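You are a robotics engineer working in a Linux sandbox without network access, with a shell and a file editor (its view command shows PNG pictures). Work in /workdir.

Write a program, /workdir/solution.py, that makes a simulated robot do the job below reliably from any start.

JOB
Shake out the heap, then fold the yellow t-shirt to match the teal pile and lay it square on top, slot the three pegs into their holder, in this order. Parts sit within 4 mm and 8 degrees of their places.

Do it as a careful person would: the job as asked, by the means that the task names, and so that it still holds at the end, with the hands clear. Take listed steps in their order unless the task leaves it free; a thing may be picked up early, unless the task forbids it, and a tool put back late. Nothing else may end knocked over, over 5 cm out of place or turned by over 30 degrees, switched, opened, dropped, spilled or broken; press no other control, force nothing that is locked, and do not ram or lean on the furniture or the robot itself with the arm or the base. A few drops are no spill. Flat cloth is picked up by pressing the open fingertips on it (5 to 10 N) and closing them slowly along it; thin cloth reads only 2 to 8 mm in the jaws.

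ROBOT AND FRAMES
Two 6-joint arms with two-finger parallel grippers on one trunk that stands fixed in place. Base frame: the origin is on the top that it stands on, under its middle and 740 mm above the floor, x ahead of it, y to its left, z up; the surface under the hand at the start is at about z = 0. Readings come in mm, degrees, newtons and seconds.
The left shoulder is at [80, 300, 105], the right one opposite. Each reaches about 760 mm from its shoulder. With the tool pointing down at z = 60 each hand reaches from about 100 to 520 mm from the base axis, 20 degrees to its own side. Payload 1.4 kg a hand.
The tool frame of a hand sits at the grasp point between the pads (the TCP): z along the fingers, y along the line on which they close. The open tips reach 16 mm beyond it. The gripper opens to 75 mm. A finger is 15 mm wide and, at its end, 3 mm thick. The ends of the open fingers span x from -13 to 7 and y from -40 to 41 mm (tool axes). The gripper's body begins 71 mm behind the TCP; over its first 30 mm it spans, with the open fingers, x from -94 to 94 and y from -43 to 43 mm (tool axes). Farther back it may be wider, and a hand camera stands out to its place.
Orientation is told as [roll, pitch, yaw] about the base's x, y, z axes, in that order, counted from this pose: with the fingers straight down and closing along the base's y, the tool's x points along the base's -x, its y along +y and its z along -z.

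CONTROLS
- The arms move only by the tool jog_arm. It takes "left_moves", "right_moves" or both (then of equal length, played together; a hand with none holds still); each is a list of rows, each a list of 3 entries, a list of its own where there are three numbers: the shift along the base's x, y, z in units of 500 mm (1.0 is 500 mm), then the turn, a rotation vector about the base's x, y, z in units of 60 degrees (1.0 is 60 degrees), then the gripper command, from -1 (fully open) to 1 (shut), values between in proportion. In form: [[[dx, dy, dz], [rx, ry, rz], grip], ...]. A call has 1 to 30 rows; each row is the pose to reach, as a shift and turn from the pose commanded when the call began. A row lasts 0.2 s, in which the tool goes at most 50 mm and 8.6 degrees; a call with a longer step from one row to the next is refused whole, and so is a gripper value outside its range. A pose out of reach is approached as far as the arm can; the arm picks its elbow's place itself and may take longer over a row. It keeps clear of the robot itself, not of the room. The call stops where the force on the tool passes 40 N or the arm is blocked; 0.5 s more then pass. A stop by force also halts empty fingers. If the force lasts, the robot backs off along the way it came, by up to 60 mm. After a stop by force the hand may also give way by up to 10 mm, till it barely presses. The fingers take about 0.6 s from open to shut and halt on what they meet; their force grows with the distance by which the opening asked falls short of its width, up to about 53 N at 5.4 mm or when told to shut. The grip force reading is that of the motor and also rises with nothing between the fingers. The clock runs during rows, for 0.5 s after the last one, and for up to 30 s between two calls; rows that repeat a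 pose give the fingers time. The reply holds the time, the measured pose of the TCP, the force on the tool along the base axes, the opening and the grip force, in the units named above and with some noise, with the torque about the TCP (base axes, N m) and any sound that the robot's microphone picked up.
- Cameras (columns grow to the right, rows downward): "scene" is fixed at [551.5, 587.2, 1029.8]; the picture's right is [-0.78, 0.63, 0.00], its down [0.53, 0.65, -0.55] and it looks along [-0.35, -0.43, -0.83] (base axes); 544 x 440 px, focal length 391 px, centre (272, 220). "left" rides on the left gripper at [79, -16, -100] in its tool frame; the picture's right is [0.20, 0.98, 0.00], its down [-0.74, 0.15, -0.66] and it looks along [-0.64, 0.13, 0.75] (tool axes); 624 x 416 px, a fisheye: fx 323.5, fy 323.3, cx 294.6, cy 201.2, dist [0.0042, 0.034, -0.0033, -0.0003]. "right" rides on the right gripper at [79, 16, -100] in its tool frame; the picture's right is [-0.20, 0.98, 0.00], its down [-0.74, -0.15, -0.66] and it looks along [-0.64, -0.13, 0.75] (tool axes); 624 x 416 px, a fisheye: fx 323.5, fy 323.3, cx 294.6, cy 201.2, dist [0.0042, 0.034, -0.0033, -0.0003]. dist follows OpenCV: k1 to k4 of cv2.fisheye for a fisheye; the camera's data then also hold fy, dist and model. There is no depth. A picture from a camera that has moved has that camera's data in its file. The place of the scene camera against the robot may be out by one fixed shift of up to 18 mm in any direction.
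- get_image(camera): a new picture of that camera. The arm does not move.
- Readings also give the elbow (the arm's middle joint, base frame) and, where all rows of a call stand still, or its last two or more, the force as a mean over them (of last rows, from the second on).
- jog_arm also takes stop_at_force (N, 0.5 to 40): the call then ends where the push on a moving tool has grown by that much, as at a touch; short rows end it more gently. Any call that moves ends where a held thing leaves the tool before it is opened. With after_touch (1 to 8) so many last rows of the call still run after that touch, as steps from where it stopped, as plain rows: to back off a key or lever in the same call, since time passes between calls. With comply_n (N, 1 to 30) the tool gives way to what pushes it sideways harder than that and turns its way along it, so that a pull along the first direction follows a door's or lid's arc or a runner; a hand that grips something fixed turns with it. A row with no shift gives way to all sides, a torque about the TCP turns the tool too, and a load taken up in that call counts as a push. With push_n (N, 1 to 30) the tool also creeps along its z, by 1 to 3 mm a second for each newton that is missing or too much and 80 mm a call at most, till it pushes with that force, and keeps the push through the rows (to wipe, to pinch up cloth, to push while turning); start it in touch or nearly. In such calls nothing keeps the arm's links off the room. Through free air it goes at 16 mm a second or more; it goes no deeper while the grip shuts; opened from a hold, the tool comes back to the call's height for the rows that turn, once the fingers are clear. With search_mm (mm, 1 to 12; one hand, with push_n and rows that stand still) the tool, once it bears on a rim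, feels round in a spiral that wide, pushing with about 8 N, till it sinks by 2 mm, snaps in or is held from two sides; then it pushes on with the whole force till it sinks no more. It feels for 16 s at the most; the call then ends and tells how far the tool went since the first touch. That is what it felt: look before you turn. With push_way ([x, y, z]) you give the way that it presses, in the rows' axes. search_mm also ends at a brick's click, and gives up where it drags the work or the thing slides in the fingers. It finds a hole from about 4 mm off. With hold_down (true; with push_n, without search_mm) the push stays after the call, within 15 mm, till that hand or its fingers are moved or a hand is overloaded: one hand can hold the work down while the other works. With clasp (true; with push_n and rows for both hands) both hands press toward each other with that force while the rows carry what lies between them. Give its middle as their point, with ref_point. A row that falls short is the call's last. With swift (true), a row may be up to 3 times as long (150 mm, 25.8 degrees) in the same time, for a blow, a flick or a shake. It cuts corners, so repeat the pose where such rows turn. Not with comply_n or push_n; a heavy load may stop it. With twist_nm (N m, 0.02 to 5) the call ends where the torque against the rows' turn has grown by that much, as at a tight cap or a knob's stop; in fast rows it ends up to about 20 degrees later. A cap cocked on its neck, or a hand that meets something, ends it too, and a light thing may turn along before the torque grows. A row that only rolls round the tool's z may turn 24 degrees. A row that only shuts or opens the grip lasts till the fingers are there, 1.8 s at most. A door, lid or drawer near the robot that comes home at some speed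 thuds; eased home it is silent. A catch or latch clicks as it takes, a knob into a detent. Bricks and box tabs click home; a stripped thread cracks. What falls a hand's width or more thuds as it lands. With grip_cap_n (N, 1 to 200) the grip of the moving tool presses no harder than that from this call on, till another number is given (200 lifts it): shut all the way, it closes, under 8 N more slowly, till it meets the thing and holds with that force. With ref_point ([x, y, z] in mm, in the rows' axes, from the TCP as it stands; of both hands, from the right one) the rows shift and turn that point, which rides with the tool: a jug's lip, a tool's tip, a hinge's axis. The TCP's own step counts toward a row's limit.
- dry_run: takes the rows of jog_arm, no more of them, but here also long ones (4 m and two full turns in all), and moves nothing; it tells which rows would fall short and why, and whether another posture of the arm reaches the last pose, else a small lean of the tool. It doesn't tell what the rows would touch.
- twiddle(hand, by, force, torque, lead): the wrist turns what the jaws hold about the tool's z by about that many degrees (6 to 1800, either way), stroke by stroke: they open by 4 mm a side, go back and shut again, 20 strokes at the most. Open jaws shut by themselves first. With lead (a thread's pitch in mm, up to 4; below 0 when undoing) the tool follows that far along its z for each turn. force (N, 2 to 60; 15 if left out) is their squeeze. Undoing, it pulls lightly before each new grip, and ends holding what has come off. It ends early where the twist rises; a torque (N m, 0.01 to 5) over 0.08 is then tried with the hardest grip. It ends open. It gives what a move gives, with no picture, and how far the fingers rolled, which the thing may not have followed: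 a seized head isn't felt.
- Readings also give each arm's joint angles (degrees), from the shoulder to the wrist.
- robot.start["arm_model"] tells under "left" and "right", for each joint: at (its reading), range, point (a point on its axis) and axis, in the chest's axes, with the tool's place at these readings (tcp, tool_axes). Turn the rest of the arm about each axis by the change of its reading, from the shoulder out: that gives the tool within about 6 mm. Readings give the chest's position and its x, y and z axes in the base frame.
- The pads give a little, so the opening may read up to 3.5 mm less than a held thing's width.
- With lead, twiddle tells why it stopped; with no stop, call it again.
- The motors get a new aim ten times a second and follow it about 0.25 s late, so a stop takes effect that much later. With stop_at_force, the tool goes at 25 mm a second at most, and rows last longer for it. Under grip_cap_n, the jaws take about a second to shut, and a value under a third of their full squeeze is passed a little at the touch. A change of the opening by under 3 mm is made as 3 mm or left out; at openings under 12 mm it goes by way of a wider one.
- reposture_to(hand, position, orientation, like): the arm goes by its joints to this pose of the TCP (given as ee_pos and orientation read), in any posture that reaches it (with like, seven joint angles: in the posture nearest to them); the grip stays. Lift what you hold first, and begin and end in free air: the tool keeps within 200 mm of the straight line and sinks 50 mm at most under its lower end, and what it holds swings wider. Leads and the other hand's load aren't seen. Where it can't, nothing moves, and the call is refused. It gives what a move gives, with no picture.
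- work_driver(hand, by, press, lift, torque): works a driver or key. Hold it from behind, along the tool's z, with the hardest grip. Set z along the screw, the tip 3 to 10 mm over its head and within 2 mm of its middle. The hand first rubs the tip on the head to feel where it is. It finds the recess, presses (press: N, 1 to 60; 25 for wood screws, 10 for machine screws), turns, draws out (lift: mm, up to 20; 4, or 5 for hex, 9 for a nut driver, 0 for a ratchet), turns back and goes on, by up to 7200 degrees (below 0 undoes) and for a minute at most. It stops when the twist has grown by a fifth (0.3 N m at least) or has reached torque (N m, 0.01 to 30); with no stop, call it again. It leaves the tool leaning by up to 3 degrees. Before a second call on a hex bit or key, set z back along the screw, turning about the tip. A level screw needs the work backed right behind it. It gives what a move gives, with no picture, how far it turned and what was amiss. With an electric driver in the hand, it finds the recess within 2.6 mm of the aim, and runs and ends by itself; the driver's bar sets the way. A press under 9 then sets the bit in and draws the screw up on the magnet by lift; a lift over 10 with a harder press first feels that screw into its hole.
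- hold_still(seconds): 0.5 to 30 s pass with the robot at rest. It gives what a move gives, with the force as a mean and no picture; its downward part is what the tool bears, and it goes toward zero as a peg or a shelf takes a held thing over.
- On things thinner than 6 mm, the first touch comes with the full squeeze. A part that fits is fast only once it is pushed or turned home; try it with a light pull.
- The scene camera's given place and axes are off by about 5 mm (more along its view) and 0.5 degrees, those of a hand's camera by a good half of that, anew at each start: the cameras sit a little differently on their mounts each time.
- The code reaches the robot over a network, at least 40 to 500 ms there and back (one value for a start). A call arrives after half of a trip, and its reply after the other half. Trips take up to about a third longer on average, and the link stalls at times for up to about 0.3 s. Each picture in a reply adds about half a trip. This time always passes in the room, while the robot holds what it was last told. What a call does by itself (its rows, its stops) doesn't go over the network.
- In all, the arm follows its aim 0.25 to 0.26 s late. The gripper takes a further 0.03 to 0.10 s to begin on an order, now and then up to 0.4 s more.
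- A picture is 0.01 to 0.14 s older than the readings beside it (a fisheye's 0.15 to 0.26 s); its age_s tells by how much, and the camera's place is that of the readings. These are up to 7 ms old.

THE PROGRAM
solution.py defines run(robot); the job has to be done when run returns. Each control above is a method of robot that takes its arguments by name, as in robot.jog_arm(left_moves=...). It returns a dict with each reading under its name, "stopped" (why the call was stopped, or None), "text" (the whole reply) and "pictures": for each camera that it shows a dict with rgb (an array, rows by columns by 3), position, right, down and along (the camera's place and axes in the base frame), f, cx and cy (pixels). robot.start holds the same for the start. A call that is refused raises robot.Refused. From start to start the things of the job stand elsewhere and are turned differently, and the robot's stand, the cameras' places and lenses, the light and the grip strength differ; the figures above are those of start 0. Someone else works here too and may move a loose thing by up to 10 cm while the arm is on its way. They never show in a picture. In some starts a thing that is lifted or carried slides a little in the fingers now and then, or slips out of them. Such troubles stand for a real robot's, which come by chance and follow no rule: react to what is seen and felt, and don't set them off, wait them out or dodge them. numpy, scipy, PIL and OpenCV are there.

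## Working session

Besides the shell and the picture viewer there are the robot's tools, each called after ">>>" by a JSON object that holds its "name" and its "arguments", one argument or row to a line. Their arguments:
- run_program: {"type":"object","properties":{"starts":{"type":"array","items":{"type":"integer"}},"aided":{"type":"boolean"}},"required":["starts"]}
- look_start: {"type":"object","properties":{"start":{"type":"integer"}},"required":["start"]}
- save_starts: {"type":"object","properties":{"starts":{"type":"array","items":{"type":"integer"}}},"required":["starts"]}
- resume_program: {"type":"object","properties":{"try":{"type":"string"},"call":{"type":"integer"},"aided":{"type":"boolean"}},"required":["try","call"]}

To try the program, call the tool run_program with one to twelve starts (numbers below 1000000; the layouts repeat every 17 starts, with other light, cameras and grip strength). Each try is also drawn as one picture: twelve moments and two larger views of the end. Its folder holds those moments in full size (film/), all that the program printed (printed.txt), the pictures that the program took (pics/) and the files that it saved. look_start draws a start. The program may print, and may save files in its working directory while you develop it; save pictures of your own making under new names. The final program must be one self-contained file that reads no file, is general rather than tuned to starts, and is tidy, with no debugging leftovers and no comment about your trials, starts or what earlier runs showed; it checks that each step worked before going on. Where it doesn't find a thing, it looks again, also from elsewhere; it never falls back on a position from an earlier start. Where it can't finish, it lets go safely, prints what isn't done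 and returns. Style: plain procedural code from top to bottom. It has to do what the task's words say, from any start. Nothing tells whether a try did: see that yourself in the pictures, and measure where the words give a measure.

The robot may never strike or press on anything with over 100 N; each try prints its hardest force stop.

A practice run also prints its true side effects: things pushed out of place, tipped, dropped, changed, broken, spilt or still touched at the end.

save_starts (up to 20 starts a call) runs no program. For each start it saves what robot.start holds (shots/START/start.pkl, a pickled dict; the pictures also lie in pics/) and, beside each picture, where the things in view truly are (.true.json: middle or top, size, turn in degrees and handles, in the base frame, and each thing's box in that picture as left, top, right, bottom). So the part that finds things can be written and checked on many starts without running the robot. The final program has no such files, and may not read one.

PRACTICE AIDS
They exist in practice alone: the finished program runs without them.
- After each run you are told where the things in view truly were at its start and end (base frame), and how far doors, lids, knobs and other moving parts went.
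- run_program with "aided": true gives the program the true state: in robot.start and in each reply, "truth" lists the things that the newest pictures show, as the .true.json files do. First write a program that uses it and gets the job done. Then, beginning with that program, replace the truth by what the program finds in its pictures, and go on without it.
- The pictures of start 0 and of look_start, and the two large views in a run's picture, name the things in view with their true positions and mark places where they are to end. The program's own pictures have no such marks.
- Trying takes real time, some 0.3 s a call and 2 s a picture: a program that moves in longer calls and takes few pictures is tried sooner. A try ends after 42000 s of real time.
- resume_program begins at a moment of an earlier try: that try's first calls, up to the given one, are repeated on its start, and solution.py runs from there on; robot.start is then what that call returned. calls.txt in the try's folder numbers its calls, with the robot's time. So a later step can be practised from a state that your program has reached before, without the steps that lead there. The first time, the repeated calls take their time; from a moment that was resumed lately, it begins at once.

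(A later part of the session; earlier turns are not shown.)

```bash
cd /workdir/runs; for d in 032_* 033_* 034_*; do echo "== $d"; grep -E "edges|FOLD|STACK|FAULT|  half " $d/log.txt | cut -c1-170 | tail -9; done 2>/dev/null | head -230
```

```text
== 032_start0
  edges left [88, 91, 90, 91, 94, 92, 91]
  edges right [88, 90, 86, 79, 76, 79, 78]
  edges left [81, 84, 87, 92, 98, 100, 97]
  half aside -11.0 span 136.0 length 441.0 line 207.0
  STACK box [-4. -4.] turn -6.0 210.0 211.0 fill 0.86 edges [ 96.  97. 105. 103.] [13.  9.  6.  3.] own [6. 2. 5. 7.] teal [107.  18.   0.  84.]
== 032_start1
  edges left [68, 69, 70, 70, 75, 76, 74]
  edges right [92, 92, 93, 86, 85, 91, 94]
  edges left [62, 64, 67, 68, 73, 75, 74]
  half aside -2.0 span 118.0 length 436.0 line 207.0
== 032_start11
  edges left [79, 92, 94, 83, 81, 78, 79]
  edges right [85, 88, 93, 90, 90, 99, 94]
  edges left [77, 82, 86, 85, 83, 81, 80]
  half aside 1.0 span 113.0 length 443.0 line 200.0
  STACK box [-22. -10.] turn -8.0 210.0 237.0 fill 0.84 edges [ 84. 105. 116. 117.] [13. 15.  5. 11.] own [ 2.  4. 13. 11.] teal [109.  75.   0.  90.]
== 032_start12
  edges left [89, 87, 88, 86, 83, 79, 77]
  edges right [92, 93, 91, 86, 80, 87, 88]
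  edges left [80, 81, 84, 86, 87, 86, 85]
  half aside -9.0 span 121.0 length 443.0 line 204.0
  STACK box [1. 0.] turn -2.0 229.0 194.0 fill 0.89 edges [115.  97. 103.  86.] [ 1.  3. 12.  8.] own [ 1.  1. 11.  9.] teal [0. 0. 0. 0.]
== 032_start13
  edges left [81, 81, 82, 83, 81, 81, 82]
  edges right [90, 89, 85, 80, 76, 81, 81]
  edges left [76, 78, 80, 82, 80, 80, 81]
  half aside -0.0 span 106.0 length 450.0 line 209.0
  STACK box [12.  6.] turn 2.0 221.0 190.0 fill 0.86 edges [121.  91.  85.  85.] [ 4.  8. 12.  6.] own [ 1. 13. 11.  3.] teal [96.  0.  0. 88.]
== 032_start14
  edges left [95, 96, 96, 96, 95, 95, 94]
  edges right [89, 89, 87, 88, 89, 88, 94]
  edges left [86, 89, 93, 95, 95, 96, 93]
  half aside -3.0 span 117.0 length 456.0 line 212.0
  STACK box [ 1. -1.] turn -0.0 238.0 214.0 fill 0.87 edges [116. 103. 108. 100.] [5. 3. 9. 8.] own [4. 2. 9. 8.] teal [0. 0. 0. 0.]
== 032_start2
  edges left [91, 94, 94, 92, 89, 87, 85]
  edges right [92, 89, 83, 85, 83, 83, 82]
  edges left [86, 90, 92, 93, 91, 88, 86]
  half aside -0.0 span 125.0 length 442.0 line 203.0
  STACK box [10.  9.] turn 3.0 230.0 205.0 fill 0.89 edges [121. 106.  99.  88.] [4. 2. 8. 8.] own [5. 7. 5. 4.] teal [0. 0. 0. 0.]
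== 032_start3
  edges left [82, 85, 89, 82, 90, 89, 85]
  edges right [91, 92, 88, 83, 79, 79, 74]
  edges left [74, 78, 81, 79, 87, 91, 86]
  half aside -13.0 span 110.0 length 455.0 line 205.0
  STACK box [  2. -11.] turn -1.0 232.0 206.0 fill 0.87 edges [117.  88. 105. 102.] [ 3.  5.  8. 11.] own [ 2.  3. 10. 13.] teal [0. 0. 0. 0.]
== 032_start4
  edges left [75, 78, 89, 89, 93, 85, 80]
  edges right [94, 94, 89, 84, 81, 84, 85]
  edges left [78, 82, 85, 87, 87, 88, 79]
  half aside -7.0 span 111.0 length 439.0 line 207.0
  STACK box [ -5. -10.] turn 1.0 221.0 216.0 fill 0.8 edges [ 88.  93. 109. 113.] [19.  3.  6.  7.] own [17.  4.  7.  5.] teal [110.  85.   0.  56.]
  half sunk 2.8 at [ 0.9 -6.9  5.2]
== 032_start5
  edges left [78, 79, 85, 86, 84, 82, 78]
  edges right [89, 88, 92, 87, 85, 86, 91]
  edges left [69, 76, 80, 81, 81, 81, 76]
  half aside -1.0 span 117.0 length 445.0 line 211.0
  STACK box [5. 1.] turn -0.0 226.0 202.0 fill 0.85 edges [114.  98. 102.  86.] [ 4.  4.  6. 14.] own [ 4.  4.  6. 14.] teal [0. 0. 0. 0.]
== 032_start6
== 032_start9
  edges left [87, 93, 93, 88, 97, 95, 106]
  edges right [89, 99, 100, 82, 79, 91, 84]
  edges left [80, 85, 88, 88, 97, 97, 104]
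  half aside -8.0 span 113.0 length 443.0 line 199.0
  STACK box [ 2. -7.] turn 1.0 242.0 221.0 fill 0.85 edges [120.  94. 113. 112.] [3. 9. 5. 7.] own [1. 9. 7. 6.] teal [0. 0. 0. 0.]
== 033_start0
  edges left [71, 75, 75, 80, 79, 78, 78]
  edges right [89, 88, 83, 79, 75, 75, 72]
  edges left [68, 74, 77, 81, 84, 86, 84]
  half aside -13.0 span 105.0 length 445.0 line 210.0
  FOLD [201.  19.] 7.8 215.0 172.0 larger [-4. -8.] out [1. 3. 7. 2.] fill 0.92
  STACK beyond [ 4. -5. -6.  9.] turn 0.0 teal []
  FOLD [ 283. -370.] 2.6 220.0 190.0 larger [ 0. 11.] out [3. 2. 9. 9.] fill 0.88
  FAULT 0.61
== 033_start1
  edges left [81, 82, 81, 75, 70, 69, 66]
  edges right [88, 87, 86, 78, 71, 68, 65]
  edges left [74, 75, 76, 74, 73, 76, 75]
  half aside -16.0 span 84.0 length 440.0 line 204.0
  FOLD [225.  -7.] -1.1 221.0 168.0 larger [ 5. -9.] out [ 1.  4. 15.  3.] fill 0.88
  STACK beyond [  4.   4.  -6. -19.] turn -0.0 teal [[ -14. -163.   -4.   18.]]
  FOLD [ 282. -480.] 6.5 214.0 171.0 larger [-3. -7.] out [3. 2. 5. 7.] fill 0.89
  FAULT 1.32
== 033_start10
  edges left [89, 96, 94, 92, 90, 90, 87]
  edges right [88, 87, 91, 85, 83, 88, 87]
  edges left [82, 87, 91, 91, 91, 91, 86]
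  half aside -8.0 span 118.0 length 440.0 line 204.0
  FOLD [213.  -1.] -4.2 213.0 197.0 larger [-4. 19.] out [2. 2. 7. 1.] fill 0.92
  STACK beyond [-8. 18. 15. 10.] turn -1.0 teal []
  FOLD [ 277. -482.] -0.6 231.0 208.0 larger [15. 32.] out [8. 2. 7. 2.] fill 0.9
  FAULT 1.18
== 033_start11
  edges left [85, 88, 91, 79, 77, 74, 69]
  edges right [88, 88, 88, 86, 84, 92, 86]
  edges left [75, 80, 82, 81, 80, 78, 72]
  half aside 2.0 span 102.0 length 441.0 line 206.0
  FOLD [201. -14.] -1.5 215.0 178.0 larger [-5. -0.] out [1. 2. 9. 1.] fill 0.93
  STACK beyond [ 4. -0.  2. 10.] turn 1.0 teal []
  FOLD [ 260. -466.] 10.0 234.0 189.0 larger [16. 10.] out [ 5.  1. 15.  1.] fill 0.87
  FAULT 1.01
== 033_start15
  edges left [83, 84, 83, 82, 80, 77, 75]
  edges right [86, 83, 84, 81, 78, 83, 82]
  edges left [74, 76, 78, 80, 79, 77, 76]
  half aside -2.0 span 102.0 length 441.0 line 206.0
  FOLD [231.  -3.] 0.0 208.0 170.0 larger [-8. -8.] out [0. 0. 6. 4.] fill 0.94
  STACK beyond [ 4.  2. -5.  2.] turn -2.0 teal []
  FOLD [ 299. -493.] -1.9 216.0 189.0 larger [-0. 13.] out [3. 2. 5. 5.] fill 0.9
  FAULT 0.54
== 033_start2
  edges left [80, 83, 85, 83, 84, 85, 83]
  edges right [94, 97, 95, 89, 85, 88, 83]
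  edges left [74, 79, 83, 85, 87, 91, 87]
  half aside -7.0 span 119.0 length 441.0 line 205.0
  FOLD [213.  -7.] 3.7 218.0 187.0 larger [-1.  9.] out [3. 2. 7. 1.] fill 0.92
  STACK beyond [ 13.  25.  -2. -11.] turn 0.0 teal []
  FOLD [ 287. -500.] 0.0 228.0 194.0 larger [10. 16.] out [3. 2. 6. 2.] fill 0.92
  FAULT 1.13
== 033_start3
  edges left [81, 84, 86, 85, 83, 83, 84]
  edges right [77, 82, 79, 79, 77, 77, 80]
  edges left [79, 82, 86, 88, 91, 93, 92]
  half aside -2.0 span 118.0 length 453.0 line 208.0
  FOLD [209.   6.] -4.1 218.0 197.0 larger [ 2. 22.] out [3. 2. 5. 9.] fill 0.89
  STACK beyond [ 14.   6. -14.  14.] turn 2.0 teal []
  FOLD [ 280. -511.] 2.0 245.0 201.0 larger [29. 25.] out [ 3.  1. 31.  5.] fill 0.82
  FAULT 2.05
== 033_start4
  edges left [85, 88, 88, 87, 85, 82, 80]
  edges right [96, 93, 89, 82, 78, 79, 78]
  edges left [86, 88, 89, 88, 87, 84, 82]
  half aside 3.0 span 117.0 length 441.0 line 205.0
  FOLD [223. -25.] -0.0 222.0 186.0 larger [2. 6.] out [2. 0. 8. 2.] fill 0.93
  STACK beyond [-0.  5. 10.  9.] turn 0.0 teal []
  FOLD [ 255. -476.] 3.7 233.0 198.0 larger [14. 19.] out [6. 2. 4. 5.] fill 0.88
  FAULT 0.57
== 033_start6
  edges left [89, 90, 91, 88, 84, 81, 78]
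  edges right [88, 88, 84, 77, 72, 69, 60]
  edges left [81, 84, 89, 86, 86, 84, 82]
  half aside -12.0 span 91.0 length 451.0 line 209.0
  FOLD [193. -10.] -0.8 226.0 180.0 larger [6. 1.] out [ 2.  2. 10.  4.] fill 0.9
  STACK beyond [ 9.  5. 13. 21.] turn 1.0 teal []
  FOLD [ 300. -493.] -1.4 240.0 219.0 larger [22. 40.] out [ 7.  5.  3. 10.] fill 0.82
  FAULT 1.62
== 033_start7
  edges left [84, 84, 83, 82, 81, 82, 81]
  edges right [81, 83, 86, 81, 79, 77, 78]
  edges left [81, 79, 82, 83, 86, 87, 88]
  half aside -6.0 span 118.0 length 451.0 line 206.0
  FOLD [207. -22.] -0.0 228.0 190.0 larger [ 8. 10.] out [ 0.  2. 12.  4.] fill 0.91
  STACK beyond [ 6. 12. 15. 12.] turn 1.0 teal []
  FOLD [ 268. -504.] -0.7 240.0 208.0 larger [21. 30.] out [5. 6. 4. 2.] fill 0.88
  FAULT 1.1
== 033_start8
  edges left [91, 90, 89, 89, 86, 85, 85]
  edges right [87, 86, 85, 83, 82, 82, 81]
  edges left [74, 76, 82, 85, 82, 84, 83]
  half aside -1.0 span 100.0 length 448.0 line 209.0
  FOLD [199.   5.] -5.4 219.0 181.0 larger [5. 1.] out [ 1.  2. 11.  2.] fill 0.92
  STACK beyond [10. 15. -6.  9.] turn -2.0 teal []
  FOLD [ 291. -458.] 5.1 220.0 202.0 larger [ 5. 22.] out [2. 1. 8. 1.] fill 0.93
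  FAULT 0.72
== 033_start9
  edges left [81, 81, 83, 86, 85, 90, 87]
  edges right [83, 83, 89, 81, 78, 78, 68]
  edges left [77, 81, 85, 87, 88, 92, 88]
  half aside -2.0 span 99.0 length 440.0 line 205.0
  FOLD [204.  -3.] 2.7 222.0 196.0 larger [ 5. 18.] out [ 1.  2. 10.  2.] fill 0.89
  STACK beyond [ 8.  8. 11. 15.] turn -2.0 teal []
  FOLD [ 264. -457.] -5.0 236.0 209.0 larger [17. 31.] out [1. 3. 6. 8.] fill 0.89
  FAULT 1.15
== 034_start14
  edges left [80, 79, 82, 80, 81, 80, 80]
  edges right [82, 83, 84, 83, 82, 87, 80]
  edges left [72, 74, 80, 79, 78, 79, 78]
  half aside -1.0 span 99.0 length 441.0 line 203.0
  FOLD [178.  -5.] 5.9 227.0 183.0 larger [9. 6.] out [ 3.  2. 11.  3.] fill 0.89 collar 1.22 19.0
  STACK beyond [0. 4. 3. 8.] turn -1.0 teal []
  FOLD [ 265. -367.] 2.4 220.0 189.0 larger [ 5. 12.] out [1. 2. 6. 3.] fill 0.9 collar 1.78 17.0
  FAULT 0.68
== 034_start17
  half sunk 4.3 at [2.8 8.2 3.8]
== 034_start18
  half aside 6.0 span 96.0 length 434.0 line 201.0
  FOLD [218. -11.] -2.0 227.0 180.0 larger [11.  1.] out [ 1.  2. 12.  6.] fill 0.88 collar 1.5 2.0
  STACK beyond [11. -0. -4. -6.] turn 2.0 teal []
  FOLD [ 287. -487.] 9.2 226.0 184.0 larger [9. 7.] out [ 1.  1. 10. 15.] fill 0.86 collar 1.55 6.0
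  FAULT 1.0
  half sunk 4.8 at [ 1.9 -5.9  3.4]
  half sunk 4.0 at [ 1.1 -3.4  4.5]
  half sunk 4.3 at [3.6 4.5 3.9]
  half sunk 4.4 at [ 2.1 -6.2  4.2]
== 034_start2
  edges left [83, 84, 84, 82, 80, 80, 76]
  edges right [87, 88, 88, 82, 80, 81, 80]
  edges left [77, 82, 82, 80, 82, 80, 76]
  half aside -1.0 span 107.0 length 447.0 line 204.0
  FOLD [202. -18.] -0.0 224.0 192.0 larger [ 4. 14.] out [3. 2. 4. 8.] fill 0.9 collar 1.27 -2.0
  STACK beyond [11. 18. -3. -6.] turn -0.0 teal []
  FOLD [ 286. -506.] -0.0 220.0 192.0 larger [ 2. 16.] out [0. 2. 4. 2.] fill 0.93 collar 1.62 8.0
  FAULT 0.68
== 034_start21
  half sunk 3.5 at [-6.4  8.6  4.2]
  half sunk 1.7 at [ 35.  -13.6   5.8]
== 034_start25
  edges left [86, 88, 87, 87, 80, 76, 72]
  edges right [89, 87, 82, 76, 71, 71, 69]
  edges left [77, 77, 82, 86, 85, 85, 83]
  half aside -9.0 span 100.0 length 446.0 line 203.0
  FOLD [199.  -3.] -4.2 221.0 174.0 larger [-0. -7.] out [1. 1. 7. 1.] fill 0.93 collar 0.78 25.0
  STACK beyond [ -7.   6.   5. -10.] turn -2.0 teal []
  FOLD [ 274. -465.] 4.1 221.0 184.0 larger [1. 3.] out [ 1.  3. 12.  9.] fill 0.89 collar 2.3 28.0
  FAULT 1.12
== 034_start29
  edges left [79, 77, 83, 88, 88, 85, 85]
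  edges right [82, 80, 78, 78, 72, 74, 71]
  edges left [74, 74, 82, 89, 95, 93, 93]
  half aside -11.0 span 114.0 length 435.0 line 201.0
  FOLD [209.  26.] 12.3 209.0 185.0 larger [-8.  6.] out [1. 2. 5. 1.] fill 0.93 collar 1.03 15.0
  STACK beyond [-11. -10.   4.  15.] turn -3.0 teal []
  FOLD [ 268. -335.] -0.0 208.0 184.0 larger [-9.  7.] out [2. 2. 8. 2.] fill 0.91 collar 1.88 24.0
  FAULT 0.96
  half sunk 4.8 at [-0.2  5.   3.2]
== 034_start30
  half sunk 2.5 at [2.3 1.7 5.3]
== 034_start32
```

```bash
cd /workdir/runs; for d in 033_* 034_*; do echo "== $d"; awk '/^span/{s=$2} /WAY/{printf "%s ", $0} /shake_and_lay.let_go/{printf " span %.0f\n", s} /  hem /{printf "%s", $0} /  line /{print $0} /SETBACK|FAILED|flat\?|neckline/{print $0}' $d/log.txt | cut -c1-170; done 2>/dev/null | head -330
```

```text
== 033_start0
  hem [345. 251.] 44.0 49.8 fit 0.59 width 273.0 length 151.0  WAY ends   hem [293.  28.] 0.0 1.1 fit 1.05 width 324.0 length 309.0  line [293.  33.] -1.1 width 325.0 len
  neckline 0.4 full False
  hem [314. -14.] 88.0 91.9 fit 1.04 width 319.0 length 318.0  line [313. -14.] 81.3 width 310.0 length 302.0 filled 0.28
  hem [146. -16.] 12.0 12.7 fit 1.05 width 322.0 length 451.0  line [146. -15.] 11.2 width 320.0 length 440.0 filled 1.0
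  neckline 0.44 full True
  hem [144.  12.] 12.0 12.3 fit 1.05 width 316.0 length 444.0  line [144.  13.] 10.8 width 314.0 length 434.0 filled 1.0
  hem [289.   5.] -20.0 -22.5 fit 0.92 width 314.0 length 143.0  WAY ends  span 426
  hem [316.  49.] 4.0 2.9 fit 0.86 width 345.0 length 233.0  WAY hem   hem [539. 129.] -172.0 -174.4 fit 0.86 width 353.0 length 258.0 span 396
  hem [518.  89.] 180.0 177.4 fit 0.92 width 354.0 length 256.0  WAY ends  span 491
  hem [438.  -7.] 24.0 25.3 fit 0.77 width 344.0 length 245.0  WAY corner  span 400
  hem [419. 276.] -96.0 -97.4 fit 0.9 width 289.0 length 413.0  WAY hem   hem [419. 276.] -96.0 -97.4 fit 0.9 width 289.0 length 413.0  hem [264. 132.] -24.0 -21.0 fit 0.
  hem [536.  67.] 176.0 176.3 fit 0.86 width 349.0 length 297.0  WAY ends  span 492
  hem [423. 228.] -48.0 -49.5 fit 0.92 width 315.0 length 412.0  WAY hem   hem [423. 228.] -48.0 -49.5 fit 0.92 width 315.0 length 412.0 span 347
== 033_start1
  hem [386. 210.] -152.0 -148.2 fit 0.58 width 287.0 length 152.0  WAY ends   hem [317.  20.] 0.0 -3.3 fit 1.05 width 317.0 length 282.0  line [317.  22.] -4.1 width 323.
  neckline 1.73 full False
  hem [171.   4.] -4.0 -1.8 fit 1.05 width 325.0 length 450.0  line [171.   4.] -2.7 width 322.0 length 444.0 filled 1.0
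  neckline 0.33 full True
  hem [167.   7.] 0.0 -0.4 fit 1.05 width 322.0 length 446.0  line [167.   7.] -1.0 width 320.0 length 438.0 filled 1.0
  hem [386. -26.] 164.0 165.4 fit 0.79 width 348.0 length 152.0  WAY ends  span 456
  hem [536. -56.] 176.0 178.9 fit 0.86 width 358.0 length 239.0  WAY hem   hem [536. -56.] 176.0 178.9 fit 0.86 width 358.0 length 239.0 span 394
  hem [510.  50.] -172.0 -173.7 fit 0.91 width 359.0 length 251.0  WAY ends  span 484
  hem [408. -16.] 12.0 15.9 fit 0.88 width 335.0 length 218.0  WAY hem   hem [571.  27.] 180.0 177.8 fit 0.83 width 362.0 length 208.0 span 475
  hem [569.  37.] 180.0 179.1 fit 0.85 width 366.0 length 229.0  WAY ends  span 491
  hem [407. -49.] 16.0 19.4 fit 0.82 width 320.0 length 232.0  WAY hem   hem [ 443. -129.] 44.0 42.9 fit 0.82 width 311.0 length 343.0 span 354
  hem [ 369. -148.] 84.0 81.4 fit 0.96 width 315.0 length 310.0  line [ 368. -147.] 92.8 width 313.0 length 303.0 filled 0.38
  neckline 0.73 full False
== 033_start10
  hem [439. 241.] 180.0 -179.6 fit 0.73 width 282.0 length 189.0  WAY ends   hem [270.  10.] 0.0 0.1 fit 1.05 width 328.0 length 330.0  line [270.  10.] 0.1 width 329.0 l
  neckline 0.35 full False
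  hem [316.  48.] 88.0 91.0 fit 1.04 width 326.0 length 304.0  line [301.  48.] 70.9 width 325.0 length 282.0 filled 0.39
  hem [151.  38.] 0.0 0.4 fit 1.05 width 316.0 length 446.0  line [151.  35.] -0.3 width 322.0 length 439.0 filled 1.0
  neckline 0.34 full True
  hem [151.  15.] 0.0 1.0 fit 1.04 width 310.0 length 437.0  line [151.  12.] -0.2 width 316.0 length 431.0 filled 1.0
  hem [398.  -8.] 168.0 167.0 fit 0.93 width 312.0 length 161.0  WAY ends  span 478
  hem [569. -51.] 180.0 179.7 fit 0.88 width 358.0 length 269.0  WAY hem   hem [569. -51.] 180.0 179.7 fit 0.88 width 358.0 length 269.0 span 400
  hem [524.  65.] -176.0 -178.1 fit 0.9 width 353.0 length 272.0  WAY ends  span 482
  hem [567. -56.] 176.0 178.5 fit 0.86 width 362.0 length 249.0  WAY hem   hem [567. -56.] 176.0 178.5 fit 0.86 width 362.0 length 249.0 span 402
  hem [524.  -3.] 176.0 178.1 fit 0.91 width 352.0 length 259.0  WAY ends  span 493
  hem [399. -34.] 8.0 11.3 fit 0.92 width 329.0 length 237.0  WAY hem   hem [399. -34.] 8.0 11.3 fit 0.87 width 329.0 length 237.0 span 356
  hem [211.   9.] 4.0 6.2 fit 0.94 width 300.0 length 319.0  WAY ends  span 485
== 033_start11
  hem [397. 268.] -168.0 -167.3 fit 0.87 width 312.0 length 179.0  WAY ends   hem [273. -10.] 8.0 6.4 fit 1.05 width 334.0 length 324.0  line [273.  -7.] 4.7 width 330.0 
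  neckline 0.37 full False
  hem [299.  43.] 88.0 88.8 fit 1.04 width 321.0 length 312.0  line [288.  44.] 74.5 width 325.0 length 288.0 filled 0.35
  hem [128.  21.] 4.0 4.1 fit 1.05 width 331.0 length 455.0  line [129.  18.] 5.9 width 327.0 length 449.0 filled 1.0
  neckline 0.36 full True
  hem [132.  -4.] 0.0 2.9 fit 1.05 width 320.0 length 446.0  line [132.  -8.] 4.5 width 318.0 length 440.0 filled 1.0
  hem [266.  31.] -24.0 -23.7 fit 0.85 width 311.0 length 170.0  WAY ends  span 389
  hem [347. -54.] 4.0 5.6 fit 0.87 width 349.0 length 206.0  WAY hem   hem [543.  16.] -176.0 -176.5 fit 0.85 width 350.0 length 230.0 span 391
  hem [525.  16.] 180.0 177.8 fit 0.91 width 364.0 length 225.0  WAY ends  span 484
  hem [383. -88.] 40.0 41.5 fit 0.83 width 356.0 length 372.0  WAY hem   hem [383. -88.] 40.0 41.5 fit 0.83 width 356.0 length 372.0 span 482
  hem [226.  32.] 0.0 -0.7 fit 1.0 width 312.0 length 339.0  line [226.  35.] -6.2 width 310.0 length 350.0 filled 0.65
  neckline 2.04 full False
  hem [159.   7.] 0.0 1.1 fit 1.05 width 314.0 length 438.0  line [159.   7.] -2.6 width 308.0 length 433.0 filled 1.0
  neckline 0.33 full True
== 033_start15
  hem [292. 209.] 24.0 18.2 fit 0.59 width 276.0 length 156.0  WAY ends   hem [266.  53.] 0.0 -2.9 fit 1.05 width 318.0 length 313.0  line [266.  55.] -4.9 width 320.0 le
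  neckline 1.92 full False
  hem [152.  15.] 0.0 3.4 fit 1.05 width 335.0 length 451.0  line [152.  11.] 4.4 width 330.0 length 448.0 filled 1.0
  neckline 0.32 full True
  hem [155.   3.] 4.0 3.8 fit 1.05 width 331.0 length 450.0  line [155.   1.] 4.3 width 325.0 length 443.0 filled 1.0
  hem [392.  -9.] 164.0 161.4 fit 0.87 width 332.0 length 158.0  WAY ends  span 479
  hem [521. -47.] 180.0 -176.3 fit 0.86 width 343.0 length 233.0  WAY hem   hem [521. -47.] 180.0 -176.3 fit 0.86 width 343.0 length 233.0 span 389
  hem [524.  -4.] 176.0 179.1 fit 0.91 width 342.0 length 262.0  WAY ends  span 475
  hem [582. -61.] 176.0 179.5 fit 0.86 width 360.0 length 232.0  WAY hem   hem [582. -61.] 176.0 179.5 fit 0.86 width 360.0 length 232.0 span 387
  hem [524. -13.] 180.0 -178.0 fit 0.91 width 343.0 length 252.0  WAY ends  span 482
  hem [414. -99.] 40.0 41.7 fit 0.91 width 351.0 length 368.0  WAY hem   hem [414. -99.] 40.0 41.7 fit 0.91 width 351.0 length 368.0 span 445
  hem [ 387. -136.] 84.0 83.2 fit 0.93 width 282.0 length 366.0  WAY ends  span 488
== 033_start2
  hem [442. 238.] 176.0 179.4 fit 0.67 width 288.0 length 195.0  WAY ends   hem [302.  75.] 0.0 -1.5 fit 1.05 width 314.0 length 249.0  line [302.  82.] -8.4 width 315.0 
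  neckline 0.38 full False
  hem [335.  48.] 88.0 89.0 fit 0.99 width 312.0 length 287.0  line [340.  48.] 80.0 width 313.0 length 274.0 filled 0.18
  hem [165.   7.] 4.0 4.8 fit 1.05 width 303.0 length 436.0  line [165.   9.] 5.9 width 307.0 length 440.0 filled 1.0
  neckline 0.4 full True
  hem [150.  -8.] 4.0 4.7 fit 1.04 width 300.0 length 433.0  line [150.  -5.] 5.3 width 304.0 length 434.0 filled 1.0
  hem [397.  -2.] 156.0 159.9 fit 0.91 width 336.0 length 171.0  WAY ends  span 474
  hem [542. -63.] 176.0 176.2 fit 0.88 width 359.0 length 287.0  WAY hem   hem [542. -63.] 176.0 176.2 fit 0.88 width 359.0 length 287.0 span 434
  hem [522.   4.] 176.0 178.7 fit 0.91 width 358.0 length 269.0  WAY ends  span 488
  hem [427. 160.] -28.0 -32.5 fit 0.9 width 287.0 length 306.0  WAY hem   hem [427. 160.] -28.0 -32.5 fit 0.9 width 287.0 length 306.0 span 329
  hem [523.  17.] -176.0 -179.8 fit 1.01 width 300.0 length 327.0  line [523.  10.] -177.9 width 289.0 length 324.0 filled 0.63
  neckline 0.34 full False
  hem [145.  11.] 0.0 -0.4 fit 1.04 width 318.0 length 396.0  line [145.   8.] -1.3 width 304.0 length 402.0 filled 0.98
  hem [146. -27.] 0.0 1.5 fit 0.97 width 298.0 length 407.0  line [146. -17.] -0.3 width 291.0 length 411.0 filled 0.99
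  neckline 0.41 full True
== 033_start3
  hem [279. 140.] 52.0 51.8 fit 0.74 width 280.0 length 166.0  WAY ends   hem [264. -35.] 0.0 0.7 fit 1.05 width 315.0 length 301.0  line [264. -35.] -0.5 width 322.0 len
  neckline 0.46 full False
  hem [310.  27.] 88.0 89.4 fit 1.01 width 310.0 length 271.0  line [326.  27.] 88.0 width 323.0 length 270.0 filled 0.25
  hem [137.  -9.] 0.0 1.2 fit 1.04 width 298.0 length 444.0  line [137. -11.] -0.8 width 292.0 length 448.0 filled 1.0
  neckline 0.46 full True
  hem [143.   0.] 0.0 0.4 fit 1.02 width 296.0 length 450.0  line [143.  -2.] -1.5 width 290.0 length 444.0 filled 1.0
  hem [393. -15.] 156.0 160.0 fit 0.89 width 316.0 length 177.0  WAY ends  span 466
  hem [527. -76.] 172.0 173.1 fit 0.84 width 346.0 length 267.0  WAY hem   hem [527. -76.] 172.0 173.1 fit 0.84 width 346.0 length 267.0 span 398
  hem [526. -19.] 176.0 -180.0 fit 0.9 width 341.0 length 284.0  WAY ends  span 487
  hem [585. -45.] 180.0 -179.0 fit 0.83 width 350.0 length 248.0  WAY hem   hem [585. -45.] 180.0 -179.0 fit 0.83 width 350.0 length 248.0 span 414
  hem [520.  -5.] 180.0 -177.4 fit 0.9 width 350.0 length 269.0  WAY ends  span 494
  hem [437. 154.] -40.0 -42.3 fit 0.93 width 313.0 length 349.0  WAY hem   hem [437. 154.] -40.0 -42.3 fit 0.93 width 313.0 length 349.0 span 344
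  hem [522.  20.] 180.0 -180.0 fit 1.02 width 318.0 length 350.0  line [522.  20.] -173.9 width 285.0 length 356.0 filled 0.78
  neckline 0.33 full False
== 033_start4
  hem [384. 277.] -156.0 -156.3 fit 0.86 width 289.0 length 168.0  WAY ends   hem [260.  59.] -4.0 -6.2 fit 1.05 width 319.0 length 299.0  line [260.  61.] -7.9 width 315
  neckline 1.39 full False
  hem [146.  15.] 0.0 -2.1 fit 1.05 width 322.0 length 446.0  line [146.  16.] -3.3 width 320.0 length 439.0 filled 1.0
  neckline 0.31 full True
  hem [151. -19.] -4.0 -4.0 fit 1.05 width 313.0 length 437.0  line [151. -19.] -4.3 width 310.0 length 433.0 filled 1.0
  hem [285.  62.] -32.0 -32.2 fit 0.88 width 295.0 length 178.0  WAY ends  span 359
  hem [517. -18.] 176.0 175.3 fit 0.86 width 343.0 length 223.0  WAY hem   hem [517. -18.] 176.0 175.3 fit 0.86 width 343.0 length 223.0 span 427
  hem [505. -54.] 176.0 174.7 fit 0.9 width 352.0 length 236.0  WAY ends  span 495
  hem [439. -45.] 4.0 4.1 fit 0.83 width 298.0 length 158.0  WAY hem   hem [438. -87.] 24.0 29.4 fit 0.8 width 305.0 length 260.0 span 430
  hem [211.  74.] -12.0 -12.8 fit 0.96 width 303.0 length 368.0  line [212.  77.] -14.9 width 309.0 length 385.0 filled 0.65
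  neckline 1.74 full False
  hem [306. 174.] -84.0 -86.1 fit 1.0 width 303.0 length 410.0  line [307. 174.] -82.6 width 302.0 length 410.0 filled 0.98
  neckline 1.49 full True
  hem [140.   5.] -4.0 -3.8 fit 1.05 width 309.0 length 437.0  line [140.   2.] -3.6 width 308.0 length 436.0 filled 1.0
  neckline 1.14 full True
== 033_start6
  hem [343. 126.] 40.0 46.3 fit 0.63 width 274.0 length 151.0  WAY ends SETBACK the cloth slipped from the fingers
  hem [262.  66.] -12.0 -14.6 fit 0.86 width 343.0 length 209.0  WAY hem   hem [263. 111.] -16.0 -17.4 fit 0.84 width 364.0 length 180.0  hem [ 430. -159.] 76.0 75.2 fit 
  neckline 0.47 full False
  hem [326.  22.] 92.0 93.2 fit 1.02 width 326.0 length 318.0  line [336.  22.] 94.6 width 324.0 length 314.0 filled 0.35
  hem [139.  -6.] 4.0 5.3 fit 1.04 width 324.0 length 422.0  line [140. -16.] 14.1 width 319.0 length 422.0 filled 1.0
  neckline 0.43 full True
  hem [150.   5.] 0.0 -0.1 fit 1.03 width 323.0 length 440.0  line [150.   5.] 2.7 width 307.0 length 426.0 filled 1.0
  neckline 0.39 full True
  hem [154.   4.] 0.0 -0.0 fit 1.02 width 322.0 length 434.0  line [154.   3.] 3.1 width 306.0 length 424.0 filled 1.0
  hem [395.   0.] 164.0 165.5 fit 0.83 width 301.0 length 208.0  WAY ends  span 471
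  hem [362.   6.] -8.0 -8.6 fit 0.91 width 339.0 length 209.0  WAY hem   hem [527. -33.] 176.0 177.1 fit 0.86 width 351.0 length 206.0 span 414
  hem [524.  34.] -176.0 -176.6 fit 0.91 width 361.0 length 240.0  WAY ends  span 486
  hem [443. 122.] -44.0 -45.0 fit 0.91 width 307.0 length 359.0  WAY hem   hem [443. 122.] -44.0 -45.0 fit 0.91 width 307.0 length 359.0 span 352
  hem [541.   3.] 180.0 177.3 fit 1.05 width 302.0 length 349.0  line [541.   0.] -179.4 width 302.0 length 347.0 filled 0.8
  neckline 0.37 full False
  hem [156.   9.] 0.0 -0.0 fit 1.05 width 302.0 length 410.0  line [156.  10.] -2.1 width 306.0 length 413.0 filled 1.0
  neckline 0.73 full True
== 033_start7
  hem [345.  96.] 56.0 62.3 fit 0.6 width 277.0 length 175.0  WAY ends   hem [277.  -8.] 4.0 3.8 fit 1.04 width 318.0 length 265.0  line [276.  12.] -15.6 width 328.0 len
  neckline 0.44 full False
  hem [313.   7.] 84.0 84.5 fit 1.02 width 322.0 length 300.0  line [313.   7.] 74.9 width 328.0 length 275.0 filled 0.23
  hem [140. -32.] 0.0 2.2 fit 1.05 width 328.0 length 454.0  line [140. -31.] 0.9 width 320.0 length 453.0 filled 1.0
  neckline 0.41 full True
  hem [132. -19.] 0.0 2.1 fit 1.05 width 326.0 length 454.0  line [132. -18.] 0.8 width 318.0 length 452.0 filled 1.0
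  hem [257.  17.] -24.0 -24.4 fit 0.94 width 320.0 length 180.0  WAY ends  span 432
  hem [374.  -2.] 8.0 11.6 fit 0.84 width 306.0 length 195.0  WAY hem   hem [550.  37.] -172.0 -174.8 fit 0.84 width 366.0 length 222.0 span 417
  hem [508. -82.] 168.0 168.8 fit 0.91 width 352.0 length 269.0  WAY ends  span 488
  hem [583. -62.] 176.0 178.6 fit 0.86 width 350.0 length 269.0  WAY hem   hem [583. -62.] 176.0 178.6 fit 0.86 width 350.0 length 269.0 span 407
  hem [333. 194.] -60.0 -60.6 fit 0.96 width 297.0 length 408.0  line [332. 193.] -58.3 width 280.0 length 399.0 filled 0.71
  neckline 0.6 full False
  hem [146.  -9.] 4.0 2.2 fit 1.0 width 298.0 length 425.0  line [146.  -6.] -0.8 width 268.0 length 426.0 filled 0.91
  neckline 0.4 full True
  hem [145.  -8.] 0.0 -1.1 fit 0.96 width 304.0 length 423.0  line [145.  -5.] -0.7 width 260.0 length 415.0 filled 0.89
  neckline 0.39 full True
== 033_start8
  hem [313. 168.] 20.0 25.0 fit 0.59 width 280.0 length 155.0  WAY ends   hem [302.  54.] 0.0 -0.7 fit 1.05 width 320.0 length 283.0  line [302.  57.] -2.8 width 318.0 le
  neckline 1.94 full False
  hem [157.  35.] 0.0 -0.3 fit 1.05 width 330.0 length 449.0  line [157.  35.] -2.0 width 326.0 length 443.0 filled 1.0
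  neckline 0.38 full True
  hem [152.  21.] 0.0 -0.0 fit 1.05 width 326.0 length 442.0  line [152.  20.] -1.2 width 322.0 length 439.0 filled 1.0
  hem [276.  43.] -16.0 -14.2 fit 0.85 width 297.0 length 150.0  WAY ends  span 405
  hem [ 368. -104.] 8.0 6.7 fit 0.89 width 329.0 length 202.0  WAY hem   hem [ 368. -104.] 8.0 6.7 fit 0.84 width 329.0 length 202.0 span 374
  hem [344.  19.] 12.0 13.3 fit 0.88 width 335.0 length 227.0  WAY ends  span 471
  hem [357. -83.] 28.0 31.9 fit 0.86 width 336.0 length 298.0  WAY hem   hem [357. -83.] 28.0 31.9 fit 0.86 width 336.0 length 298.0 span 433
  hem [526.  46.] 180.0 179.4 fit 0.92 width 356.0 length 194.0  WAY ends  span 493
  hem [327. -41.] 16.0 21.7 fit 0.89 width 343.0 length 336.0  WAY hem   hem [328. -44.] 20.0 22.3 fit 0.87 width 349.0 length 347.0SETBACK the cloth slipped from the fin
  hem [393. 155.] -164.0 -164.0 fit 0.87 width 322.0 length 198.0  WAY ends  span 417
== 033_start9
  hem [373. 299.] -156.0 -158.2 fit 0.81 width 351.0 length 170.0  WAY ends   hem [265.   3.] 0.0 0.3 fit 1.0 width 342.0 length 316.0  line [265.   1.] -0.2 width 336.0 
  neckline 0.35 full False
  hem [303.  39.] 92.0 94.2 fit 1.02 width 325.0 length 338.0  line [306.  39.] 85.7 width 321.0 length 320.0 filled 0.42
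  hem [112.  26.] 4.0 3.9 fit 1.05 width 337.0 length 467.0  line [112.  30.] 0.0 width 330.0 length 454.0 filled 0.99
  neckline 0.37 full True
  hem [139.  -7.] 0.0 1.8 fit 1.05 width 318.0 length 445.0  line [139.  -5.] -0.2 width 312.0 length 441.0 filled 0.98
  hem [284.  37.] -24.0 -25.6 fit 0.8 width 288.0 length 152.0  WAY ends  span 424
  hem [522. -22.] 180.0 -178.0 fit 0.86 width 352.0 length 213.0  WAY hem   hem [522. -22.] 180.0 -178.0 fit 0.86 width 352.0 length 213.0 span 401
  hem [517.  47.] -172.0 -175.8 fit 0.9 width 362.0 length 274.0  WAY ends  span 489
  hem [425. 139.] -44.0 -44.9 fit 0.92 width 318.0 length 375.0  WAY hem   hem [425. 139.] -44.0 -44.9 fit 0.92 width 318.0 length 375.0 span 406
  hem [369. 177.] -84.0 -83.3 fit 0.93 width 304.0 length 415.0  WAY ends  span 490
  hem [576. -48.] 180.0 -177.5 fit 0.86 width 360.0 length 312.0  WAY hem   hem [576. -48.] 180.0 -177.5 fit 0.86 width 360.0 length 312.0 span 458
  hem [522. -14.] 180.0 -178.1 fit 0.91 width 360.0 length 300.0  WAY ends  span 495
== 034_start14
  hem [285. 314.] 52.0 47.3 fit 0.59 width 283.0 length 164.0  line [322. 280.] 61.2 width 68.0 length 153.0
  WAY ends   hem [282.  35.] 8.0 7.0 fit 1.05 width 317.0 length 317.0  line [281.  43.] 3.6 width 319.0 length 297.0
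  neckline 0.4 full False
  hem [309.  33.] 84.0 86.7 fit 1.01 width 304.0 length 288.0  line [311.  33.] 79.0 width 314.0 length 284.0
  hem [143.   4.] 12.0 10.7 fit 1.05 width 314.0 length 441.0  line [143.   6.] 8.8 width 309.0 length 438.0
  neckline 0.32 full True
  flat? filled 1.0
  hem [129.   6.] 12.0 11.4 fit 1.05 width 313.0 length 442.0
== 034_start17
  hem [396. 177.] -176.0 -177.9 fit 0.75 width 270.0 length 231.0  line [396. 177.] 179.0 width 226.0 length 226.0
  WAY ends   hem [330. 162.] 12.0 14.4 fit 0.91 width 354.0 length 233.0  line [345. 102.] 24.7 width 380.0 length 235.0
  WAY hem   hem [412. 274.] 108.0 107.4 fit 0.85 width 329.0 length 205.0  line [431. 280.] 147.8 width 184.0 length 269.0
  WAY ends   hem [325. -26.] 24.0 24.4 fit 0.94 width 315.0 length 301.0  line [331. -39.] 23.6 width 288.0 length 292.0
  WAY hem   hem [527. 109.] -176.0 -177.4 fit 0.87 width 331.0 length 334.0  line [527. 113.] -170.8 width 341.0 length 345.0
  WAY ends   hem [421. 255.] -64.0 -65.1 fit 0.98 width 319.0 length 454.0  line [433. 261.] -79.6 width 264.0 length 458.0
  WAY hem   hem [514.  78.] 180.0 -179.2 fit 0.97 width 300.0 length 359.0  line [514.  64.] 174.6 width 282.0 length 342.0
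  WAY ends   hem [351.   5.] 24.0 24.8 fit 0.84 width 359.0 length 336.0  line [379. -56.] 40.9 width 331.0 length 371.0
  WAY hem   hem [342. -89.] 80.0 80.8 fit 0.94 width 343.0 length 389.0  line [350. -90.] 91.8 width 302.0 length 377.0
  WAY ends   hem [280.  46.] 16.0 19.3 fit 0.84 width 337.0 length 375.0  line [284.  35.] -6.6 width 426.0 length 301.0
  WAY hem   hem [391. 251.] -92.0 -95.2 fit 0.98 width 307.0 length 395.0  line [402. 250.] -108.3 width 293.0 length 401.0
  WAY ends   hem [417. 232.] -56.0 -58.8 fit 0.93 width 328.0 length 429.0  line [425. 237.] -79.3 width 253.0 length 449.0
  WAY hem FAILED Setback('the shirt does not come to lie flat')
== 034_start18
  hem [394. 196.] -148.0 -146.9 fit 0.82 width 268.0 length 264.0  line [390. 202.] -139.7 width 219.0 length 262.0
  WAY ends   hem [516.  16.] 180.0 -178.6 fit 0.97 width 328.0 length 297.0  line [516.  16.] 169.5 width 272.0 length 309.0
  WAY hem SETBACK Setback('the fingers do not get hold of the cloth')
  hem [519.   9.] 180.0 -179.6 fit 0.96 width 314.0 length 286.0  line [519.   8.] 165.2 width 269.0 length 309.0
  WAY ends   hem [208. -21.] 0.0 -3.6 fit 1.05 width 315.0 length 329.0  line [208. -18.] -5.3 width 324.0 length 326.0
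  neckline 1.96 full False
  flat? filled 0.68
  hem [138.  -7.] 0.0 -2.2 fit 1.05 width 314.0 length 443.0  line [138.  -6.] -1.0 width 318.0 length 440.0
  neckline 0.31 full True
  flat? filled 1.0
  hem [155.   1.] 0.0 -1.8 fit 1.05 width 310.0 length 438.0SETBACK the holder is not where it was seen
== 034_start2
  hem [442. 238.] 176.0 179.5 fit 0.66 width 288.0 length 195.0  line [442. 200.] 167.9 width 118.0 length 181.0
  WAY ends   hem [303.  66.] 0.0 -0.4 fit 1.05 width 316.0 length 245.0  line [303.  74.] -10.5 width 321.0 length 269.0
  neckline 0.37 full False
  hem [337.  41.] 92.0 92.7 fit 1.02 width 316.0 length 316.0  line [339.  41.] 81.3 width 314.0 length 289.0
  hem [159.  16.] 0.0 -1.0 fit 1.05 width 312.0 length 445.0  line [159.  15.] 1.9 width 314.0 length 445.0
  neckline 0.35 full True
  flat? filled 1.0
  hem [146.  -1.] 0.0 -0.7 fit 1.05 width 310.0 length 437.0SETBACK the holder is not where it was seen
== 034_start21
FAILED Setback('the cloth is not where it was seen')
FAILED Setback('the cloth is not where it was seen')
SETBACK the holder is not where it was seen
== 034_start25
  hem [447. 232.] 176.0 -179.4 fit 0.59 width 281.0 length 189.0  line [447. 192.] 168.4 width 124.0 length 175.0
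  WAY ends   hem [303.  57.] -4.0 -3.3 fit 1.05 width 315.0 length 303.0  line [303.  56.] -5.2 width 320.0 length 301.0
  neckline 1.85 full False
  hem [171.  32.] 0.0 -1.0 fit 1.05 width 332.0 length 464.0  line [171.  32.] -0.9 width 330.0 length 454.0
  neckline 0.41 full True
  flat? filled 1.0
  hem [147.  18.] 0.0 0.4 fit 1.05 width 324.0 length 452.0FAILED Setback('the shirt does not lie neatly on the pile')
  hem [277.  37.] -20.0 -18.9 fit 0.92 width 298.0 length 163.0  line [278.  38.] -22.1 width 202.0 length 166.0
  WAY ends   hem [347. -93.] 4.0 4.5 fit 0.96 width 324.0 length 219.0  line [ 351. -139.] 43.0 width 325.0 length 347.0
  neckline 0.4 full False
SETBACK Setback('the cloth slipped from the fingers')
  hem [248.  49.] 0.0 3.2 fit 0.93 width 354.0 length 210.0  line [251.   1.] 36.3 width 268.0 length 280.0
  WAY ends   hem [393. 156.] -40.0 -40.8 fit 0.98 width 296.0 length 376.0  line [409. 174.] -60.8 width 267.0 length 418.0
  WAY hem   hem [529.  12.] -176.0 -177.5 fit 1.0 width 329.0 length 324.0  line [529.   3.] 167.0 width 300.0 length 316.0
  neckline 0.5 full False
  hem [142.   5.] 0.0 1.4 fit 1.03 width 337.0 length 386.0  line [142.  -7.] 14.0 width 289.0 length 386.0
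  hem [152.  12.] 4.0 1.5 fit 1.03 width 338.0 length 375.0  line [152.  10.] 12.3 width 298.0 length 380.0
  flat? filled 0.89
  hem [148.  20.] 0.0 -1.4 fit 1.02 width 335.0 length 367.0  line [148.  11.] 16.5 width 322.0 length 376.0
  hem [153.   3.] -8.0 -11.7 fit 0.97 width 337.0 length 354.0  line [151.  -7.] 16.4 width 365.0 length 356.0
  hem [162.  -5.] 0.0 2.4 fit 1.0 width 289.0 length 379.0  line [162.  -4.] -7.4 width 313.0 length 386.0
  flat? filled 0.95
== 034_start29
  hem [411. 209.] -156.0 -151.2 fit 0.65 width 280.0 length 209.0  line [413. 205.] -143.6 width 164.0 length 194.0
  WAY ends   hem [316. 145.] 16.0 15.3 fit 0.9 width 348.0 length 239.0  line [321. 128.] -3.3 width 348.0 length 232.0
  WAY hem   hem [214.  54.] 4.0 2.5 fit 0.94 width 320.0 length 358.0  line [213.  60.] 14.5 width 316.0 length 357.0
  WAY ends   hem [ 424. -120.] 64.0 66.1 fit 0.93 width 311.0 length 443.0  line [ 431. -123.] 82.1 width 255.0 length 452.0
  WAY hem   hem [524.  72.] 180.0 -177.9 fit 1.05 width 324.0 length 345.0  line [524.  78.] -176.1 width 307.0 length 355.0
  neckline 0.53 full False
  hem [142. -14.] 12.0 12.3 fit 1.05 width 325.0 length 446.0  line [143. -16.] 16.1 width 322.0 length 454.0
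  neckline 0.52 full True
  flat? filled 1.0
  hem [141.  21.] 12.0 12.4 fit 1.05 width 318.0 length 442.0
== 034_start30
FAILED Setback('the cloth is not where it was seen')
FAILED Setback('the cloth is not where it was seen')
== 034_start32
  hem [431. 179.] -172.0 -176.9 fit 0.6 width 283.0 length 183.0  line [429. 216.] -175.4 width 118.0 length 168.0
  WAY ends   hem [292.  59.] -4.0 -4.4 fit 1.05 width 311.0 length 297.0  line [292.  59.] -7.0 width 319.0 length 303.0
  neckline 1.91 full False
  hem [166.  26.] 0.0 -0.0 fit 1.05 width 327.0 length 452.0  line [166.  22.] 1.7 width 324.0 length 438.0
  neckline 0.43 full True
  flat? filled 1.0
  hem [161.   4.] 0.0 0.4 fit 1.05 width 320.0 length 441.0
== 034_start33
  hem [259. 244.] -20.0 -18.3 fit 0.91 width 320.0 length 225.0  line [260. 246.] -11.7 width 184.0 length 210.0
  WAY ends   hem [394. -13.] 48.0 46.6 fit 0.81 width 343.0 length 276.0  line [399. -18.] 70.7 width 218.0 length 293.0
  WAY hem   hem [399. 224.] -96.0 -95.8 fit 0.97 width 296.0 length 381.0  line [407. 223.] -102.7 width 290.0 length 381.0
  WAY ends   hem [310. -21.] 16.0 23.9 fit 0.86 width 336.0 length 354.0  line [317. -36.] -0.9 width 386.0 length 286.0
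  WAY hem   hem [192.  21.] 0.0 -0.1 fit 1.0 width 330.0 length 352.0  line [192.  -5.] 25.2 width 326.0 length 374.0
  neckline 0.32 full False
  hem [316.  52.] 88.0 84.7 fit 0.93 width 275.0 length 293.0  line [310.  53.] 76.6 width 285.0 length 285.0
  WAY ends   hem [334.  20.] -16.0 -16.5 fit 0.92 width 326.0 length 257.0  line [342.  50.] -21.7 width 346.0 length 251.0
  WAY hem   hem [526.  22.] 176.0 175.0 fit 1.0 width 324.0 length 343.0  line [526.  23.] -168.8 width 299.0 length 354.0
  neckline 0.28 full False
  hem [161.   8.] 8.0 9.5 fit 1.0 width 327.0 length 457.0  line [161.   5.] -3.6 width 297.0 length 462.0
  neckline 0.43 full True
  flat? filled 0.94
  hem [152. -11.] 8.0 3.5 fit 0.89 width 281.0 length 443.0  line [152.  -5.] -8.5 width 255.0 length 463.0
  WAY ends   hem [291.  42.] -16.0 -19.7 fit 0.93 width 333.0 length 345.0  line [290.  39.] 8.3 width 373.0 length 310.0
  WAY hem   hem [364. 177.] -80.0 -79.3 fit 0.99 width 321.0 length 389.0  line [377. 179.] -94.6 width 284.0 length 365.0
  neckline 0.27 full False
FAILED Setback('the shirt does not come to lie flat')
== 034_start5
  hem [241. 197.] -40.0 -38.4 fit 0.83 width 299.0 length 256.0  line [249. 208.] -36.8 width 210.0 length 237.0
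  WAY ends   hem [541.  43.] 176.0 178.1 fit 0.87 width 365.0 length 202.0  line [540.   1.] 139.6 width 263.0 length 296.0
  WAY hem SETBACK Setback('the cloth is not where it was seen')
  hem [505. -51.] -164.0 -161.7 fit 0.86 width 344.0 length 187.0  line [505. -52.] 177.5 width 233.0 length 213.0
  WAY ends   hem [313.   0.] 0.0 1.1 fit 1.05 width 312.0 length 303.0  line [313.   1.] 2.8 width 312.0 length 289.0
  neckline 2.24 full False
  hem [167.  -7.] 0.0 -1.8 fit 1.05 width 322.0 length 447.0  line [167.  -6.] -1.3 width 315.0 length 444.0
  neckline 0.37 full True
  flat? filled 1.0
  hem [155.   9.] 0.0 -1.6 fit 1.05 width 318.0 length 444.0
== 034_start9
FAILED Setback('the cloth is not where it was seen')
FAILED Setback('the cloth is not where it was seen')
```

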